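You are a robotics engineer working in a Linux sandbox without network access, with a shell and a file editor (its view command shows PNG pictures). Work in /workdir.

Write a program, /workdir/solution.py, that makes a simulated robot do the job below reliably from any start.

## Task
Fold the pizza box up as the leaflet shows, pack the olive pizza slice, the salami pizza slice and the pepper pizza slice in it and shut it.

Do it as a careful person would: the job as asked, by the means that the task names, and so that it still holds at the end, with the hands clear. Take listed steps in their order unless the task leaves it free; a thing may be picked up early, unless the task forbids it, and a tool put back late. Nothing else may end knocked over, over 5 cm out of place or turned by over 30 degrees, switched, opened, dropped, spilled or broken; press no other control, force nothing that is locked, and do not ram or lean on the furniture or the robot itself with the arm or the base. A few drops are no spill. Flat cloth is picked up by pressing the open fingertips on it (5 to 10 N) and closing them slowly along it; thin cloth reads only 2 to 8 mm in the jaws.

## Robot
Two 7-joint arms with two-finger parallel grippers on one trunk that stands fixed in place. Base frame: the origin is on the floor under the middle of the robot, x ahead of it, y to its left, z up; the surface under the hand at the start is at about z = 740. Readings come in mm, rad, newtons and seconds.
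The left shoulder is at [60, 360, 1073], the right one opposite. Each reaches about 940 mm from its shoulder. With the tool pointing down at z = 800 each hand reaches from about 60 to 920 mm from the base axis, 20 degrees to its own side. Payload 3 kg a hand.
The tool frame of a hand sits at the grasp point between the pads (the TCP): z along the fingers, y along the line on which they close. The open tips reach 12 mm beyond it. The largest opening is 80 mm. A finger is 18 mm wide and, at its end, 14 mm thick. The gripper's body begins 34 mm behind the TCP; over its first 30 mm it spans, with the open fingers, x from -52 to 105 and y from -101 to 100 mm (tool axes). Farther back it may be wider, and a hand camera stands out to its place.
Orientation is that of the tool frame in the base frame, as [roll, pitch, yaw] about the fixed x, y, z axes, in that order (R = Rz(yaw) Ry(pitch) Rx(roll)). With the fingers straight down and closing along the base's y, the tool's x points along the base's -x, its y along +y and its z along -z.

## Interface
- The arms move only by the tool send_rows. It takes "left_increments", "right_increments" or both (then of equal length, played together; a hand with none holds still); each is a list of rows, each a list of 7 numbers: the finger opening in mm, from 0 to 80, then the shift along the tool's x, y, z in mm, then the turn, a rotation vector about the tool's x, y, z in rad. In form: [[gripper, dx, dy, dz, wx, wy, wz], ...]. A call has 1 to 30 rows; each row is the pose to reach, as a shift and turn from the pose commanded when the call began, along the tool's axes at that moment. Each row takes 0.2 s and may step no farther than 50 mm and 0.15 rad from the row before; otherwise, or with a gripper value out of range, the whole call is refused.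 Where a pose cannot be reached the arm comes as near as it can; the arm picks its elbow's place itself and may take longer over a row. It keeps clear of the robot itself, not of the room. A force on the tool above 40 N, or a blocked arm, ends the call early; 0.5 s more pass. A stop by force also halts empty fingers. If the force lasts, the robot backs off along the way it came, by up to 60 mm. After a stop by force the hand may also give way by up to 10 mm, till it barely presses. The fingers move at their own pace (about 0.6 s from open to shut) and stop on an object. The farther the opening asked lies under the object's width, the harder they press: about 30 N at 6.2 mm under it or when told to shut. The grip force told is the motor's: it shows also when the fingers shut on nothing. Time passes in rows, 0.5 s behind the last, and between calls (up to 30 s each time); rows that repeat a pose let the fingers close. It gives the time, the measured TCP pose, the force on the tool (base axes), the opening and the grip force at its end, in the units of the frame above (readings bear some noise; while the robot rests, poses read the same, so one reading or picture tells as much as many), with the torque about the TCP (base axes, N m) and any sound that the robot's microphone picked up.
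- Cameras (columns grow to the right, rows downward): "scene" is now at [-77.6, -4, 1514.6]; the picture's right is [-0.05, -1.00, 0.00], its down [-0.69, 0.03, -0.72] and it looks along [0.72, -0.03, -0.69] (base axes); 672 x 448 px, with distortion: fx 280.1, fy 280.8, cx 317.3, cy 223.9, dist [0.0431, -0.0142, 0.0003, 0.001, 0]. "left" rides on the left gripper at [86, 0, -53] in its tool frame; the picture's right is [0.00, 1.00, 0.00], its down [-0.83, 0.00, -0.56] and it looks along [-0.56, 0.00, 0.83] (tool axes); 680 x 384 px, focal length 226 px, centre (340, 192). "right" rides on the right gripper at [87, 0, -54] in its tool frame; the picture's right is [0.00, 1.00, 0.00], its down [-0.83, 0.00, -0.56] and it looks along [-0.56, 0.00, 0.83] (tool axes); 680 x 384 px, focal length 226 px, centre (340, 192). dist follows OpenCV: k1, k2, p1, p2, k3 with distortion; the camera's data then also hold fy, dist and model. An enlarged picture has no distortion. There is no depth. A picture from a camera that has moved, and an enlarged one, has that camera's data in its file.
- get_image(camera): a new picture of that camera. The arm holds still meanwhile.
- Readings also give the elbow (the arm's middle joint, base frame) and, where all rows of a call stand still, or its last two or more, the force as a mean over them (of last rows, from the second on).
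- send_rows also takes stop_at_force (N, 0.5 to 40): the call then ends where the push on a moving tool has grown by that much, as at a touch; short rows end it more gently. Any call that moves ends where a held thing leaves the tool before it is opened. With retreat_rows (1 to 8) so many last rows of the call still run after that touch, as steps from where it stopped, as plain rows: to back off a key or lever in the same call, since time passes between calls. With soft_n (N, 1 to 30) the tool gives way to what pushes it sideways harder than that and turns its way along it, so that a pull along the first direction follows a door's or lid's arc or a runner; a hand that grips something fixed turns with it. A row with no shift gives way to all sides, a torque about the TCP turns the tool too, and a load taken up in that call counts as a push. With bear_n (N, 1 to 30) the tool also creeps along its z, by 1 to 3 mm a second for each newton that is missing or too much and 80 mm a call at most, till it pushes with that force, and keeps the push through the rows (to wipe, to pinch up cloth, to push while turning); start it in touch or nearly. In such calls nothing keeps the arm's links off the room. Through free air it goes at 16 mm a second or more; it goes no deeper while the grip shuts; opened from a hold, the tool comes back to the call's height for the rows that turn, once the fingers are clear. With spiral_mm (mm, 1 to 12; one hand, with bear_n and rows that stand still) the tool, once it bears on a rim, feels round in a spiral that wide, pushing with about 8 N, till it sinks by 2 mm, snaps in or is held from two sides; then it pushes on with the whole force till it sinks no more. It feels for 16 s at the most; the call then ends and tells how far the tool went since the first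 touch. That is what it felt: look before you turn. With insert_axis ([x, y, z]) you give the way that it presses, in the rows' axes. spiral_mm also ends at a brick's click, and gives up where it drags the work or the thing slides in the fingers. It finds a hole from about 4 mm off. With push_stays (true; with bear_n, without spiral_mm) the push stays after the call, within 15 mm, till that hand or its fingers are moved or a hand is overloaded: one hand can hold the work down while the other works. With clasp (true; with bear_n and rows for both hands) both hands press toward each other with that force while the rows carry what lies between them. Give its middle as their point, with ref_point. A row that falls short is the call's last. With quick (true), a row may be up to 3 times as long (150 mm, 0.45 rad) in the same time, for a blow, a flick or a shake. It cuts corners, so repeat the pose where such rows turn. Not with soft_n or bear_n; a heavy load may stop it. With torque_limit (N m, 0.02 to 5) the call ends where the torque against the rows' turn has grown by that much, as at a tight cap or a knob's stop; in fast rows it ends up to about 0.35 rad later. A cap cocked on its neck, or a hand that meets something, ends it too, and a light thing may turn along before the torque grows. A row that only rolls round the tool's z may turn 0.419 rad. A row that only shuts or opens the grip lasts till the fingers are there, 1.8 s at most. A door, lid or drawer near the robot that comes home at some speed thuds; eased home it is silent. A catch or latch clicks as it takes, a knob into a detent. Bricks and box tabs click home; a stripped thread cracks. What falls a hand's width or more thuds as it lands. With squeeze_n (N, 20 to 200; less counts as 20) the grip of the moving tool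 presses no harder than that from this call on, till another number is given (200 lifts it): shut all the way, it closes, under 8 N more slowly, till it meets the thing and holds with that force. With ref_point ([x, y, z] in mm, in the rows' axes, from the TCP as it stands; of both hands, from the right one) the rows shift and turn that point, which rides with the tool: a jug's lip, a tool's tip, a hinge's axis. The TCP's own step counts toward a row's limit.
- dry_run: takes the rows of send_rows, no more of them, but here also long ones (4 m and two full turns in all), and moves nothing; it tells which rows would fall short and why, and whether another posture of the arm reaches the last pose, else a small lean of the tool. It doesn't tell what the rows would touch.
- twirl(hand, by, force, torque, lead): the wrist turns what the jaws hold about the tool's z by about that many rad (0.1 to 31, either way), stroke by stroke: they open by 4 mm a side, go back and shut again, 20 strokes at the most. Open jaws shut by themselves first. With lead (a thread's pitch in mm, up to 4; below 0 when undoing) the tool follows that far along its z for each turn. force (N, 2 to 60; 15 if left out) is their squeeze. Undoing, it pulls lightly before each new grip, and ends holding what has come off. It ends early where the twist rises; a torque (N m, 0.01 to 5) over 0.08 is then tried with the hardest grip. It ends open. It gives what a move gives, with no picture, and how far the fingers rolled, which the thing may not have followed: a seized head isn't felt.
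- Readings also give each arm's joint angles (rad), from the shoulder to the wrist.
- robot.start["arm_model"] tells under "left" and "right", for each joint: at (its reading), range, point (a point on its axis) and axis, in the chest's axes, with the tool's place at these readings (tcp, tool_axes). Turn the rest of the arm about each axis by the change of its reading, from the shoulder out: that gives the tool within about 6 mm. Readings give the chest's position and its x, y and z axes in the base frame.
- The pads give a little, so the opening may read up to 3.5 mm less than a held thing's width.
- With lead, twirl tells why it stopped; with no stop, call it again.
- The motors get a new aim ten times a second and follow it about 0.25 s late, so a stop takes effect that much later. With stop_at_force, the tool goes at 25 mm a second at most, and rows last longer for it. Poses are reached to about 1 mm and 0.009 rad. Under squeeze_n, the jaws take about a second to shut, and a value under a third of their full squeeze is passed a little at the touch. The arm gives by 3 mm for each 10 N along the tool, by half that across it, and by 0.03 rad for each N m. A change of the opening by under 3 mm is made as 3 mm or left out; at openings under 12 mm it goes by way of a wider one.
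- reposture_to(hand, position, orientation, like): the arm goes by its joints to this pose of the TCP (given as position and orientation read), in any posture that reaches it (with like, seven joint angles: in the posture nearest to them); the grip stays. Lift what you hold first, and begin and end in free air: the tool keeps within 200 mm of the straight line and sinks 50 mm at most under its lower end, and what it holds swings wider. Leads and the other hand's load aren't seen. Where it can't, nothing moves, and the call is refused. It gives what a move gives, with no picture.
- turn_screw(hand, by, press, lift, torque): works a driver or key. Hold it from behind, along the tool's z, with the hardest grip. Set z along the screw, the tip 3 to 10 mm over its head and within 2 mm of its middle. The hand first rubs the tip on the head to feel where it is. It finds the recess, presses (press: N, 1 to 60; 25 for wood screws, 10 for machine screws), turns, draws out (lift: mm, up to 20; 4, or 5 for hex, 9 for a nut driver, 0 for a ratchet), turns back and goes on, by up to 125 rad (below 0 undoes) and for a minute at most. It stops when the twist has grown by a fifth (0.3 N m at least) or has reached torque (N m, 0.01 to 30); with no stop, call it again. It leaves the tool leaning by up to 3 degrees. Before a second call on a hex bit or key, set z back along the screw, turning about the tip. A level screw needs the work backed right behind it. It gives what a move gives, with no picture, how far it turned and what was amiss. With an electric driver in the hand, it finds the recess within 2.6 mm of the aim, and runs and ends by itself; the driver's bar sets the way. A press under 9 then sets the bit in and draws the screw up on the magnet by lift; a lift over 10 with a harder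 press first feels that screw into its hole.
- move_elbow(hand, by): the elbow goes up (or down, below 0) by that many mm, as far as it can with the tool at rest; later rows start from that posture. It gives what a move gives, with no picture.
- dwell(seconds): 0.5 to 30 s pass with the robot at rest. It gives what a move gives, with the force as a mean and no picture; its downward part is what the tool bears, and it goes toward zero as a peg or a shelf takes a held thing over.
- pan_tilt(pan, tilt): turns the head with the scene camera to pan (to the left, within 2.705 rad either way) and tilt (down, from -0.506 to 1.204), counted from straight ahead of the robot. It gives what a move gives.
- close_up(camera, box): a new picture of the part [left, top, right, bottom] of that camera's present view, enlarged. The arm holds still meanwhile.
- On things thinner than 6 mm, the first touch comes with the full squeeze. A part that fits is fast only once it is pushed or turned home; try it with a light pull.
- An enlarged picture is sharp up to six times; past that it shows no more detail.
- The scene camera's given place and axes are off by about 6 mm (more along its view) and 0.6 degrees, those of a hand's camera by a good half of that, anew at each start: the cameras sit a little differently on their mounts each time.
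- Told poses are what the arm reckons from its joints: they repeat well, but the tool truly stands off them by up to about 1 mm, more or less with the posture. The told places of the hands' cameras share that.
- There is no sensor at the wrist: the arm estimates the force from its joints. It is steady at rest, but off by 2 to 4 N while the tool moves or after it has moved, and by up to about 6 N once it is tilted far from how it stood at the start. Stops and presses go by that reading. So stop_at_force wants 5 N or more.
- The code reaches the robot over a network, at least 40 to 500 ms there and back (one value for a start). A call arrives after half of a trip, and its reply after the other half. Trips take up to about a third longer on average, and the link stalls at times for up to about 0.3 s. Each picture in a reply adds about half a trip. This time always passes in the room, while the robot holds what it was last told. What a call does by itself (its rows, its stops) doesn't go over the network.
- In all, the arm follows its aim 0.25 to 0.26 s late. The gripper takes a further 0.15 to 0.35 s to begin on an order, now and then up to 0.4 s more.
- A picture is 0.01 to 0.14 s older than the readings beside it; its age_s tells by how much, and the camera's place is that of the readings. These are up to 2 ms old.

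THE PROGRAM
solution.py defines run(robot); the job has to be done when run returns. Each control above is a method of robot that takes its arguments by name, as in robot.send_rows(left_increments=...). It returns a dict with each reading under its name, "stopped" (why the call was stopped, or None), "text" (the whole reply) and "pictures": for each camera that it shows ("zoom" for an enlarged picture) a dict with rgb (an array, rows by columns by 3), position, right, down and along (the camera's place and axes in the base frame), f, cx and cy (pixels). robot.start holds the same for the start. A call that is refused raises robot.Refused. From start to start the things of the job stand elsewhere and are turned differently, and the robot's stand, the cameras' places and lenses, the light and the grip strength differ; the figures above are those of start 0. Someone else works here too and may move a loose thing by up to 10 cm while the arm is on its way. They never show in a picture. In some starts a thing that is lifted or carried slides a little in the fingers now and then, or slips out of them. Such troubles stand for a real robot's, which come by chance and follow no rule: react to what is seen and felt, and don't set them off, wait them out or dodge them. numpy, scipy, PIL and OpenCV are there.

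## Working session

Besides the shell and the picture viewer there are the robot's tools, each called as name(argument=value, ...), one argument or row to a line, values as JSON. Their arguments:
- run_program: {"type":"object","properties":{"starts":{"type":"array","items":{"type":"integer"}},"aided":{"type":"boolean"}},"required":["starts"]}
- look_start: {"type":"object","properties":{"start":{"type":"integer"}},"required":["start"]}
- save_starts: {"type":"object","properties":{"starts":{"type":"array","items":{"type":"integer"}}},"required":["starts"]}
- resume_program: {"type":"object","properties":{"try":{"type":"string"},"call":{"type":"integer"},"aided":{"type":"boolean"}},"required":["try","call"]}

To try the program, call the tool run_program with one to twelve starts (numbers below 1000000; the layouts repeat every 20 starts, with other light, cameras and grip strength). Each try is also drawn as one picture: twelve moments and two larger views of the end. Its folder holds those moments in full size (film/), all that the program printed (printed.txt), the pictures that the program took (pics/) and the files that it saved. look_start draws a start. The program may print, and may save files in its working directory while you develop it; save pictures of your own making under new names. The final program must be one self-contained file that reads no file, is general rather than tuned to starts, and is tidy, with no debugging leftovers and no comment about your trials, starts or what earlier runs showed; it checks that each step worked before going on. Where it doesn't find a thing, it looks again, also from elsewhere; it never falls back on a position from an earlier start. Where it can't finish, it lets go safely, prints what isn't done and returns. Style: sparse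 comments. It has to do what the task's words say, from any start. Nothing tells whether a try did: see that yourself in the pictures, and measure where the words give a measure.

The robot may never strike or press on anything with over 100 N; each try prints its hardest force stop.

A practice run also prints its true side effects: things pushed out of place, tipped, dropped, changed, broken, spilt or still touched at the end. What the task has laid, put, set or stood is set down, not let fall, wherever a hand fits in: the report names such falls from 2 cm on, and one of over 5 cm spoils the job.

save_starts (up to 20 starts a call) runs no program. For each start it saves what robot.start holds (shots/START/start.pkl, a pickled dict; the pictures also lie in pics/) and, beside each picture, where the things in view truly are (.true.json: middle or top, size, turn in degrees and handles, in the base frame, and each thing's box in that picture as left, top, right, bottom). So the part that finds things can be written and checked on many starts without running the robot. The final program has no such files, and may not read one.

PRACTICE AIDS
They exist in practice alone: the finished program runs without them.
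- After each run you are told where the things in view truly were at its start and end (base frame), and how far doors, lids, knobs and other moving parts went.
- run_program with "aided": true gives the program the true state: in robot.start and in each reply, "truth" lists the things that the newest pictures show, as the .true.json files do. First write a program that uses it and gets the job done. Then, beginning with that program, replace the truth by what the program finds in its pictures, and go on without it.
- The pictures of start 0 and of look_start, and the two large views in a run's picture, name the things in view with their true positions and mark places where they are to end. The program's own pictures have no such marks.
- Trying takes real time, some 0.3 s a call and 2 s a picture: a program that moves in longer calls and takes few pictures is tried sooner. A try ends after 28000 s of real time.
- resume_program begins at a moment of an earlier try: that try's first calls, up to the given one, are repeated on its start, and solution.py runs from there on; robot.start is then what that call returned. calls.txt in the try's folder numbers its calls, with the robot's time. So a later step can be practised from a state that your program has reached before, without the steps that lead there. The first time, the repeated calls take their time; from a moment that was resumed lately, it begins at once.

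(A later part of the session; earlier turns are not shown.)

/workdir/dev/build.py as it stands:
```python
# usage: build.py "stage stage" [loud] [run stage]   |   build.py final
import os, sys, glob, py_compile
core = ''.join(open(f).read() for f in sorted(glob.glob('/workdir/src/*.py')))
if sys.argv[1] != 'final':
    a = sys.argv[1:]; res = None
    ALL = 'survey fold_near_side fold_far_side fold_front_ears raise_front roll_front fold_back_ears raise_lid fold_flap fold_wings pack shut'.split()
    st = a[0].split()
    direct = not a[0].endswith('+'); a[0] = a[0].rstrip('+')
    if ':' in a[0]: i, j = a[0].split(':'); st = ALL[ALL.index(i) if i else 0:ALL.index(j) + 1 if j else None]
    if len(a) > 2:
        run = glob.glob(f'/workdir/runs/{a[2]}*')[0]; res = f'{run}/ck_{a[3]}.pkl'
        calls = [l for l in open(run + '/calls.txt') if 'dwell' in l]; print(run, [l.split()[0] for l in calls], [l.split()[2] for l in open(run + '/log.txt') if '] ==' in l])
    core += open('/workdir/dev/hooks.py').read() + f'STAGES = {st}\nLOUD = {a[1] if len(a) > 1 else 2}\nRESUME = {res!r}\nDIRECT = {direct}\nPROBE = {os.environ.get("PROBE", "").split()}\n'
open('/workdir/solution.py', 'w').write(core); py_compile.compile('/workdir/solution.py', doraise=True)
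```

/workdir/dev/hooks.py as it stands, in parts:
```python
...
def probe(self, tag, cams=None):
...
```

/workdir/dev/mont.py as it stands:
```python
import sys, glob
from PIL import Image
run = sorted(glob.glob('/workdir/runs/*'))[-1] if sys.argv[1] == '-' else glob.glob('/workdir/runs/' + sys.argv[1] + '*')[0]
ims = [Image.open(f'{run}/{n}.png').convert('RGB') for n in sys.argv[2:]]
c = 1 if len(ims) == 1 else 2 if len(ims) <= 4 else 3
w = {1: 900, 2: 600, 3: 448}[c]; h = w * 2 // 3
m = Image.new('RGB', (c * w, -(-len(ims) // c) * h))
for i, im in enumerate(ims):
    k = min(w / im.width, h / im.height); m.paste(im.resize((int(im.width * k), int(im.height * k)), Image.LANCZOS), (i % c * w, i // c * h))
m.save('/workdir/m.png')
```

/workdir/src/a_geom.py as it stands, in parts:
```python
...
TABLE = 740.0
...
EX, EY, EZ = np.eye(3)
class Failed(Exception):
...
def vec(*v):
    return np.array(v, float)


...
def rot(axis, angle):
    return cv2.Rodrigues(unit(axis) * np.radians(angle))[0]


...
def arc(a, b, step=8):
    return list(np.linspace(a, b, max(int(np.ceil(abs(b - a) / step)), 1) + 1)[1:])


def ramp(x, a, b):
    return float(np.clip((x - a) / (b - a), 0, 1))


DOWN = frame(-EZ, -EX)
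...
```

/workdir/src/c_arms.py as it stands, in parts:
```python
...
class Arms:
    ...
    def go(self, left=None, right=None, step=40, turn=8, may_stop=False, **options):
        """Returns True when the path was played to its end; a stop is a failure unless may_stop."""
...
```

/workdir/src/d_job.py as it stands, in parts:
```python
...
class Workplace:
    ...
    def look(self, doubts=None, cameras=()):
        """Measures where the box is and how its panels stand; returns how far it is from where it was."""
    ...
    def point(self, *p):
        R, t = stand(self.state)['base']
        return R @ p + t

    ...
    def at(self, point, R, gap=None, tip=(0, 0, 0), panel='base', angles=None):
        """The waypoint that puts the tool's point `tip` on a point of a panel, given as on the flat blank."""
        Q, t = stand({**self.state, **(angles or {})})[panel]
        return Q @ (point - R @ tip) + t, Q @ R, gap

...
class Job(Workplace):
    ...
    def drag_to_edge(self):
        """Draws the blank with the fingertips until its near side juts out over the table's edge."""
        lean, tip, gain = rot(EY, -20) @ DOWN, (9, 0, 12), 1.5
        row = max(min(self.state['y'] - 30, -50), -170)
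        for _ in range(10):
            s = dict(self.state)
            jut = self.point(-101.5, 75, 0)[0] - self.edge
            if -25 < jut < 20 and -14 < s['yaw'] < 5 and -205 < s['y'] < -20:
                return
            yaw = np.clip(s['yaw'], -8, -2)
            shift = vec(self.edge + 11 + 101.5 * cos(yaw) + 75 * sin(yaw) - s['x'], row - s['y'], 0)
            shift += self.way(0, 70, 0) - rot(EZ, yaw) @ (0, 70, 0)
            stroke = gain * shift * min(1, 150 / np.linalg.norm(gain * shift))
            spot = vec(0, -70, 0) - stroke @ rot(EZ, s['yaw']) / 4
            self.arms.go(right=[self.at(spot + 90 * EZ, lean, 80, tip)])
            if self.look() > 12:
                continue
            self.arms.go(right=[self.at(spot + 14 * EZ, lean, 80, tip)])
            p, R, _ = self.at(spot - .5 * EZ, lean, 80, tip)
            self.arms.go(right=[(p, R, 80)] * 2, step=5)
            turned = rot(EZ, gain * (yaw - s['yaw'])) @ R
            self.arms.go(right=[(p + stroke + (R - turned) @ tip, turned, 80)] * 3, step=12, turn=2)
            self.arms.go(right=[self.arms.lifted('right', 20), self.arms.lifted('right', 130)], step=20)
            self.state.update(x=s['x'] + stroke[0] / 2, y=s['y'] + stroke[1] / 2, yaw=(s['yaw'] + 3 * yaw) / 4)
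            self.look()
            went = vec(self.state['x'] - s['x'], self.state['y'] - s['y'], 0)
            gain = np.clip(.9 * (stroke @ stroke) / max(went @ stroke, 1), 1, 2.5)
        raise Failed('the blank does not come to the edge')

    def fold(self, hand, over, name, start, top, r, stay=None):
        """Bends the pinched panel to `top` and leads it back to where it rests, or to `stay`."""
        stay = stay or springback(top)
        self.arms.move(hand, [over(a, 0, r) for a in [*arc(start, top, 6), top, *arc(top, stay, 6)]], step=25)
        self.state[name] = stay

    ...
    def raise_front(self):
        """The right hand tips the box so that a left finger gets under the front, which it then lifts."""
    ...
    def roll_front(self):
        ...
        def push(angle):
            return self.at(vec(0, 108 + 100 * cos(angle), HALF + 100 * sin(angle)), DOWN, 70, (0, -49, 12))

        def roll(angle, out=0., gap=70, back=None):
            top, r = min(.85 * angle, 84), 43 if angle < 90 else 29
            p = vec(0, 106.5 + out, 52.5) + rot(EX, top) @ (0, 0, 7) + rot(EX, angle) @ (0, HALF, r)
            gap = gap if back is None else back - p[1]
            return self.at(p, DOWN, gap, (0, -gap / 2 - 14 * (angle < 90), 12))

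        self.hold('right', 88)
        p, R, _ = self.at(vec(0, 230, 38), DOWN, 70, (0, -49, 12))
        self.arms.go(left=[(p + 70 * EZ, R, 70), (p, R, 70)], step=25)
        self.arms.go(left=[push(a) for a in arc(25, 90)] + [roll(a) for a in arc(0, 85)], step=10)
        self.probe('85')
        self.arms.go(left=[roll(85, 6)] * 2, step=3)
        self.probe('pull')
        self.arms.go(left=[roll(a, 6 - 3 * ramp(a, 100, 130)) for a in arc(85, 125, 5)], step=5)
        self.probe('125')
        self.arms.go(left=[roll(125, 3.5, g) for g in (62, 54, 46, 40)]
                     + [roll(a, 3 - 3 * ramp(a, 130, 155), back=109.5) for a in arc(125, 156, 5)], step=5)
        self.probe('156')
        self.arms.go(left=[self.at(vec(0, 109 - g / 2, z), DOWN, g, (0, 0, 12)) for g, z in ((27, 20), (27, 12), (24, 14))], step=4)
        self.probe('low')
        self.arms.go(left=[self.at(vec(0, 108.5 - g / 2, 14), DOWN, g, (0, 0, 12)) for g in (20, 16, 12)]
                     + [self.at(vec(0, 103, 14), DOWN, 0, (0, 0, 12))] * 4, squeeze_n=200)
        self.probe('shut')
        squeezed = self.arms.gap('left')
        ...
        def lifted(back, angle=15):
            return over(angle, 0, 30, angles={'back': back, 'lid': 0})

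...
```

```bash
cd /workdir && grep -v "^\[[0-9]*\] ==" runs/050_start9/log.txt | cut -c1-150 | head -32; grep "L[0-9]" runs/050_start9/log.txt | cut -c1-50 | tail -6
```

```text
[6]   mv [('l', 10, ([575.1,  22.4, 959.7]), ([ 0.2,  0.5, -0.5]), 80.2), ('r', 10, ([ 575.2, -497.5,  960.3]), ([-1.9,  1. , -0.6]), 80.2)] 12.1
[9]   mv [('l', 10, ([525.2, -67.1, 960.2]), ([ 0.2,  1.7, -1.2]), 80.2), ('r', 10, ([ 524.7, -407.1,  960.3]), ([-1.3, -1.4, -0.4]), 80.2)] 16.3
[16]   mv [('r', 9, ([ 662. , -198.7,  844.9]), ([-2.4, -1. , -1.1]), 80.2)] 28.4
[17] L1 drag_to_edge (661,-142,-17) d=(-2.4,-1.9,0.6) tilt=0 ok=1.00 n=1  0.3s 
[18]   mv [('r', 2, ([ 662.2, -198.3,  768.5]), ([-0.7,  1.9,  0.6]), 80.2)] 30.7
[19]   mv [('r', 4, ([ 662.5, -198.6,  757.4]), ([-1.4,  0. ,  7.7]), 79.8)] 32.5
[20]   mv [('r', 10, ([ 590.9, -242.6,  757.5]), ([2.3, 1.5, 6. ]), 80.2)] 35.5
[21]   mv [('r', 7, ([ 589. , -243.7,  883.5]), ([-1.1,  0.6, -1.1]), 80.2)] 37.9
[22] L2 drag_to_edge (621,-164,-17) d=(-1.8,-1.6,0.4) tilt=0 ok=1.00 n=1  0.3s 
[23]   mv [('r', 2, ([ 609.3, -228.5,  844.7]), ([-0.6,  0.9,  1.3]), 80.2)] 40.1
[24] L3 drag_to_edge (621,-164,-17) d=(-1.8,-1.5,0.4) tilt=0 ok=1.00 n=1  0.3s 
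[25]   mv [('r', 2, ([ 610.2, -228.4,  768.7]), ([-1.4,  0.8,  0.5]), 80.2)] 42.4
[26]   mv [('r', 4, ([ 609.9, -228.3,  757.3]), ([-1.8,  1.2,  7.8]), 80.2)] 44.1
[27]   mv [('r', 10, ([ 593.7, -240.5,  757.4]), ([0.9, 2.4, 7.7]), 79.8)] 47.0
[28]   mv [('r', 7, ([ 592.4, -242.5,  883.5]), ([-2.8,  1.6, -1.7]), 80.2)] 49.4
[29] L4 drag_to_edge (608,-172,-14) d=(-0.9,-2.0,0.5) tilt=0 ok=1.00 n=1  0.3s 
[30]   mv [('r', 2, ([ 595.8, -241.1,  844.5]), ([-0.4,  0.9,  1.2]), 80.2)] 51.6
[31] L5 drag_to_edge (608,-172,-14) d=(-0.8,-2.0,0.5) tilt=0 ok=1.00 n=1  0.3s 
[32]   mv [('r', 2, ([ 596. , -241.4,  768.7]), ([-2.6,  0.7, -0.8]), 80.2)] 54.0
[33]   mv [('r', 4, ([ 596.1, -241.3,  757.4]), ([-1.1,  1.6,  7.4]), 80.2)] 55.7
[34]   mv [('r', 6, ([ 596.5, -239.4,  757.5]), ([-3.9, -0.1,  8.4]), 79.8)] 57.9
[35]   mv [('r', 7, ([ 595. , -240.3,  883.4]), ([-1.1,  2.4, -0.5]), 80.2)] 60.3
[36] L6 drag_to_edge (608,-171,-13) d=(-0.9,-1.4,-0.1) tilt=0 ok=1.00 n=1  0.3s 
[37]   mv [('r', 1, ([ 596.8, -241. ,  843.9]), ([-1.4,  2.2, -2.1]), 80.2)] 62.5
[38] L7 drag_to_edge (608,-171,-13) d=(-0.9,-1.3,-0.1) tilt=0 ok=1.00 n=1  0.3s 
[39]   mv [('r', 2, ([ 596.5, -240.4,  768. ]), ([-0.7,  2.1, -0.6]), 80.2)] 64.7
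[40]   mv [('r', 4, ([ 596.9, -240.3,  757.1]), ([-3.3, -1.7,  8. ]), 80.2)] 66.5
[41]   mv [('r', 5, ([ 596. , -239.2,  757.4]), ([-0.6,  0.8,  7.8]), 79.8)] 68.6
[42]   mv [('r', 7, ([ 595.3, -239.9,  883.7]), ([-1.9,  0.6, -0.6]), 80.2)] 70.9
[43] L8 drag_to_edge (607,-171,-13) d=(-1.5,-2.1,0.1) tilt=0 ok=1.00 n=1  0.3s 
[44]   mv [('r', 1, ([ 596. , -240.1,  844.4]), ([-2.1,  1.2, -2.4]), 80.2)] 73.2
[45] L9 drag_to_edge (607,-171,-13) d=(-1.7,-2.1,0.1) tilt=0 ok=1.00 n=1  0.3s 
[66] L15 drag_to_edge (607,-171,-12) d=(-1.1,-1.5,
[71] L16 drag_to_edge (607,-171,-12) d=(-0.9,-1.6,
[73] L17 drag_to_edge (607,-170,-12) d=(-1.0,-1.5,
[78] L18 drag_to_edge (607,-170,-12) d=(-1.0,-1.4,
[80] L19 drag_to_edge (607,-170,-12) d=(-1.1,-1.3,
[85] L20 drag_to_edge (607,-170,-12) d=(-1.2,-1.2,
```

```bash
cd /workdir && python3 - <<'P'
s=open('src/d_job.py').read()
a=s.index("        lean, tip, gain = "); b=s.index("    def fold(self")
s=s[:a]+'''        lean, tip, gain = rot(EY, -20) @ DOWN, (9, 0, 12), 1.6
        for _ in range(10):
            before = self.point(-101.5, 75, 0)
            shift = vec(self.edge + 11, np.clip(before[1], -90, 40), TABLE) - before
            if -9 < shift[0] < 30 and abs(shift[1]) < 40:
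                return
            stroke = gain * shift * min(1, 150 / np.linalg.norm(gain * shift))
            spot = vec(0, -80, 0) - stroke @ rot(EZ, self.state['yaw']) / 4
            self.arms.go(right=[self.at(spot + 90 * EZ, lean, 80, tip)])
            if self.look() > 12:
                continue
            self.arms.go(right=[self.at(spot + 14 * EZ, lean, 80, tip)])
            p, R, _ = self.at(spot - EZ, lean, 80, tip)
            self.arms.go(right=[(p, R, 80)] * 2, step=5)
            self.arms.go(right=[(p + stroke, R, 80)] * 3, step=12)
            self.arms.go(right=[self.arms.lifted('right', 20), self.arms.lifted('right', 130)], step=20)
            self.state['x'] += .55 * stroke[0]
            self.state['y'] += .55 * stroke[1]
            self.look()
            gain = np.clip(.95 * (stroke @ stroke) / max((self.point(-101.5, 75, 0) - before) @ stroke, 1), 1, 2.5)
        raise Failed('the blank does not come to the edge')

'''+s[b:]
open('src/d_job.py','w').write(s)
P
PROBE="roll_front tuck up crimp" python3 dev/build.py :fold_wings 1
```

```text
(no output)
```

run_program(
  starts=[0],
  aided=true,
)

```text
start 0: the program ran to its end; ended at 206 s after 95 calls; force stops 1, the hardest at 47 N; side effects: pizza box front is still touched; pizza box inner is still touched; pizza box right side is still touched; picture: runs/051_start0/film.png
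truly, at the start (base frame, mm): pizza box middle [697.0, -176.0, 741.0], turned -169.0 degrees; olive pizza slice middle [666.0, 205.0, 753.0], turned -103.0 degrees; pizza box inside top [697.0, -178.0, 743.0], turned -169.0 degrees; salami pizza slice middle [748.0, 191.0, 753.0], turned -100.0 degrees; pepper pizza slice middle [831.0, 177.0, 753.0], turned -97.0 degrees; pizza box right side middle [572.0, -200.0, 741.0], turned to 0.0 degrees (shut 90.0, open 0.0); pizza box right front ear middle [547.0, -70.0, 741.0], turned to -0.0 degrees (shut 90.0, open 0.0); pizza box right back ear middle [596.0, -329.0, 741.0], turned to 0.0 degrees (shut 90.0, open 0.0); pizza tray middle [748.0, 191.0, 745.0], turned -100.0 degrees; pizza box front wall middle [672.0, -46.0, 741.0], turned to -0.0 degrees (shut 90.0, open 0.0); pizza box wall top middle [666.0, -18.0, 741.0], turned to -0.0 degrees (shut 90.0, open 0.0); pizza box inner wall middle [661.0, 10.0, 741.0], turned to 0.0 degrees (shut 90.0, open 0.0); pizza box back wall middle [721.0, -306.0, 741.0], turned to -0.0 degrees (shut 90.0, open 0.0); pizza box right lid wing middle [631.0, -456.0, 741.0], turned to 0.0 degrees (shut 90.0, open 0.0); pizza box left side middle [821.0, -152.0, 741.0], turned to 0.0 degrees (shut 90.0, open 0.0)
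truly, at the end (base frame, mm): pizza box middle [647.0, -194.0, 742.0], turned 178.0 degrees; pizza box inside top [646.0, -196.0, 743.0], turned 178.0 degrees; salami pizza slice middle [748.0, 191.0, 753.0], turned -100.0 degrees; pepper pizza slice middle [831.0, 177.0, 753.0], turned -97.0 degrees; pizza box wall top middle [651.0, -91.0, 793.0], turned to 86.0 degrees (shut 90.0, open 0.0); pizza box inner wall middle [649.0, -119.0, 790.0], turned to 11.4 degrees (shut 90.0, open 0.0); pizza box front wall middle [651.0, -88.0, 767.0], turned to 89.7 degrees (shut 90.0, open 0.0); pizza box right back ear middle [540.0, -322.0, 767.0], turned to -0.0 degrees (shut 90.0, open 0.0); pizza box right side middle [545.0, -190.0, 767.0], turned to 88.8 degrees (shut 90.0, open 0.0); pizza box right front ear middle [578.0, -89.0, 768.0], turned to 91.5 degrees (shut 90.0, open 0.0); pizza box left front ear middle [723.0, -96.0, 768.0], turned to 93.7 degrees (shut 90.0, open 0.0); pizza box back wall middle [641.0, -326.0, 742.0], turned to -0.0 degrees (shut 90.0, open 0.0); pizza box left side middle [749.0, -198.0, 767.0], turned to 88.7 degrees (shut 90.0, open 0.0); pizza box right lid wing middle [519.0, -452.0, 742.0], turned to 0.0 degrees (shut 90.0, open 0.0); pizza box left back ear middle [744.0, -330.0, 767.0], turned to -1.0 degrees (shut 90.0, open 0.0); pizza box lid middle [637.0, -453.0, 741.0], turned to 0.0 degrees (shut 90.0, open 0.0)
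truly, parts that move: pizza box right side turns from 90 (shut) to 0 (open) degrees: 0 at the start, 0 to 88.8 on the way, 88.8 at the end; pizza box right front ear turns from 90 (shut) to 0 (open) degrees: -0 at the start, -0.5 to 97.4 on the way, 91.5 at the end; pizza box right back ear turns from 90 (shut) to 0 (open) degrees: 0 at the start, 0 to 0 on the way, -0 at the end; pizza box front wall turns from 90 (shut) to 0 (open) degrees: -0 at the start, -1 to 90.8 on the way, 89.7 at the end; pizza box wall top turns from 90 (shut) to 0 (open) degrees: -0 at the start, -0 to 86.8 on the way, 86 at the end; pizza box inner wall turns from 90 (shut) to 0 (open) degrees: 0 at the start, 0 to 16.3 on the way, 11.4 at the end; pizza box back wall turns from 90 (shut) to 0 (open) degrees: -0 at the start, -3.5 to 1.6 on the way, -0 at the end; pizza box right lid wing turns from 90 (shut) to 0 (open) degrees: 0 at the start, 0 to 0 on the way, 0 at the end
  P1 85 box[ 1.3 -3.6  2. ] front=91 top=67 inner=12 sn=88 enF=97 sf=82 efF=112 |l[  1.8 107.7  62.7] F[0.6 4.6 5.3] g69.1
  P2 pull box[ 1.3 -0.6  2. ] front=90 top=69 inner=12 sn=88 enF=92 sf=83 efF=112 |l[  0.6 110.6  62. ] F[-0.8 -1.7  5.8] g70.0
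  P3 125 box[ 1.3 -0.6  2. ] front=91 top=85 inner=14 sn=89 enF=92 sf=92 efF=112 |l[  0.9 109.2  49.7] F[-5.8  0.7 18.7] g69.8
  P4 156 box[ 1.3 -0.6  2. ] front=88 top=87 inner=16 sn=89 enF=90 sf=92 efF=107 |l[ 2.1 93.1 49.9] F[-8.8  1.6 36.1] g30.2
   stop: stopped in row 2 (left hand): the force on the tool passed its limit at 47 N (the readings
ABORT roll_front Failed('stopped in row 2 (left hand): the force on the tool passed its limit at 47 N (the readings are from after the stop); the commanded pose is now the measured one') [('roll_front', 818), ('go', 472)] [0.801, 0.974, -0.195, 1.286, 0.229, 0.883, 0.518] [-0.438, 0.518, 0.536, 2.368, -0.735, 0.38, -0.806]
```

```bash
cd /workdir && python3 dev/mont.py - p1l p2l p3l abort; grep "L[0-9]" runs/051_start0/log.txt | cut -c1-190 | tail -7
```

```text
[44] L7 fold_far_side (605,-173,-90) d=(0.1,-0.4,-0.2) tilt=0 ok=0.93 n=1 back=-2/-3 lid=-3 sn=69/69 sf=73/74 wf=3 0.5s 
[48] L8 fold_far_side (606,-173,-90) d=(-0.1,-0.5,0.0) tilt=0 ok=0.93 n=1 back=-2/-3 lid=-4 sn=69/69 sf=78/78 wf=4 0.5s 
[55] L9 fold_ear (606,-174,-90) d=(0.5,0.1,0.2) tilt=0 ok=0.84 n=2 back=-2/-4 lid=-4 sn=69/68 sf=77/78 wf=4 efF=72/72 0.7s 
[58] L10 bring (635,-194,-0) d=(0.5,-0.9,-0.5) tilt=0 ok=0.97 n=1 sn=68/67 sf=76/78 efF=72/72 0.3s 
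[62] L11 hold (638,-195,-1) d=(2.3,-0.9,-0.5) tilt=0 ok=0.96 n=1 sn=59/60 sf=79/78 efF=71/72 0.4s 
[71] L12 fold_ear (640,-195,-1) d=(1.1,-0.8,-0.5) tilt=0 ok=0.82 n=2 sn=90/87 enF=73/72 sf=79 efF=71/72 0.6s 
[81] L13 raise_front (645,-193,-1) d=(4.8,-0.4,-1.3) tilt=2 ok=0.81 n=2 front=34/34 top=4/1 sn=88/88 enF=85/82 sf=74 efF=72/72 1.1s 
```

View /workdir/m.png

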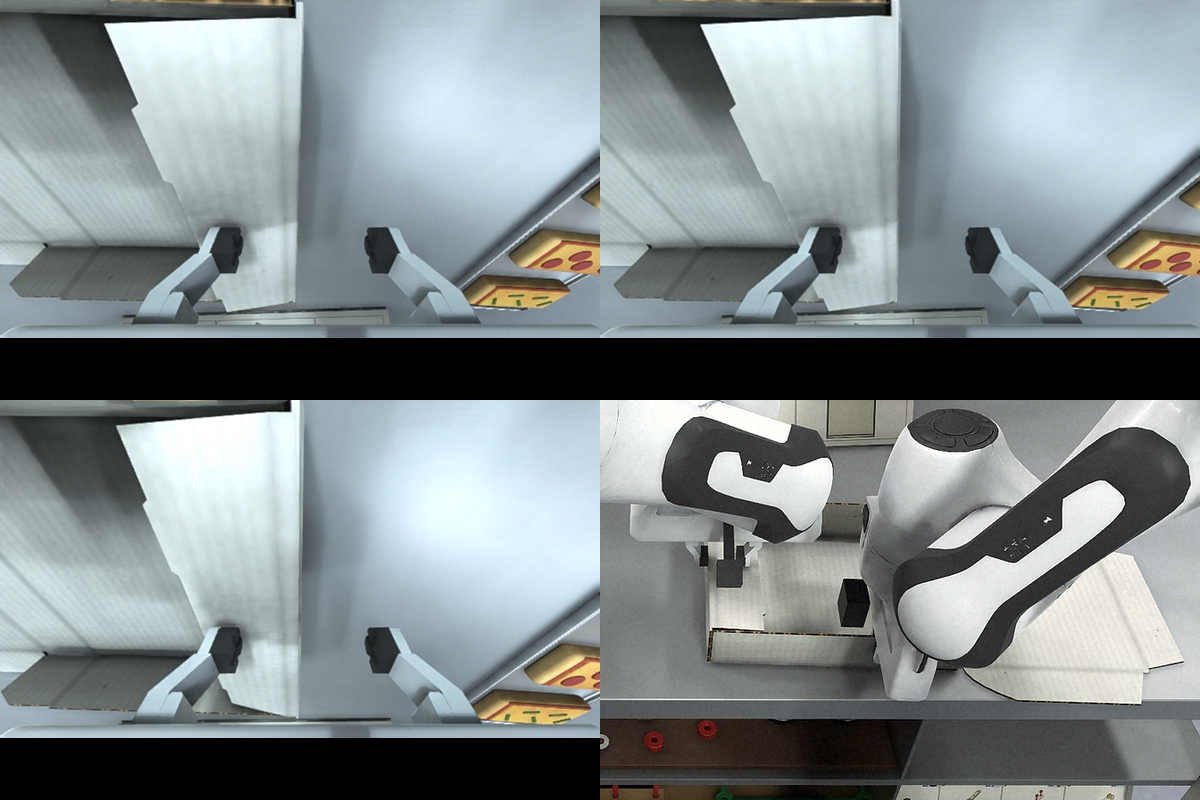

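```bash
cd /workdir
python3 - <<'P'
s=open('src/d_job.py').read()
a=s.index("        self.arms.go(left=[push(a) for a in arc(25, 90)]"); b=s.index("        self.arms.go(left=[roll(125, 3.5, g)")
s=s[:a]+'''        self.arms.go(left=[push(a) for a in arc(25, 90)] + [roll(a) for a in arc(0, 98)], step=10)
        self.probe('98')
        self.arms.go(left=[roll(98, 8)] * 2, step=3)
        self.probe('pull8')
        self.arms.go(left=[roll(98, 15)] * 2, step=3)
        self.probe('pull15')
        self.arms.go(left=[roll(a, 15 - 5 * ramp(a, 100, 115)) for a in arc(98, 115, 5)], step=5)
        self.probe('115')
        self.arms.go(left=[roll(a, 10 - 6 * ramp(a, 115, 125)) for a in arc(115, 125, 5)], step=5)
        self.probe('125')
'''+s[b:]
open('src/d_job.py','w').write(s)
P
PROBE="roll_front tuck up crimp" python3 dev/build.py roll_front:fold_wings 1 051 raise_front
```

```text
/workdir/runs/051_start0 ['15', '30', '49', '72', '82'] ['survey', 'fold_near_side', 'fold_far_side', 'fold_front_ears', 'raise_front']
```

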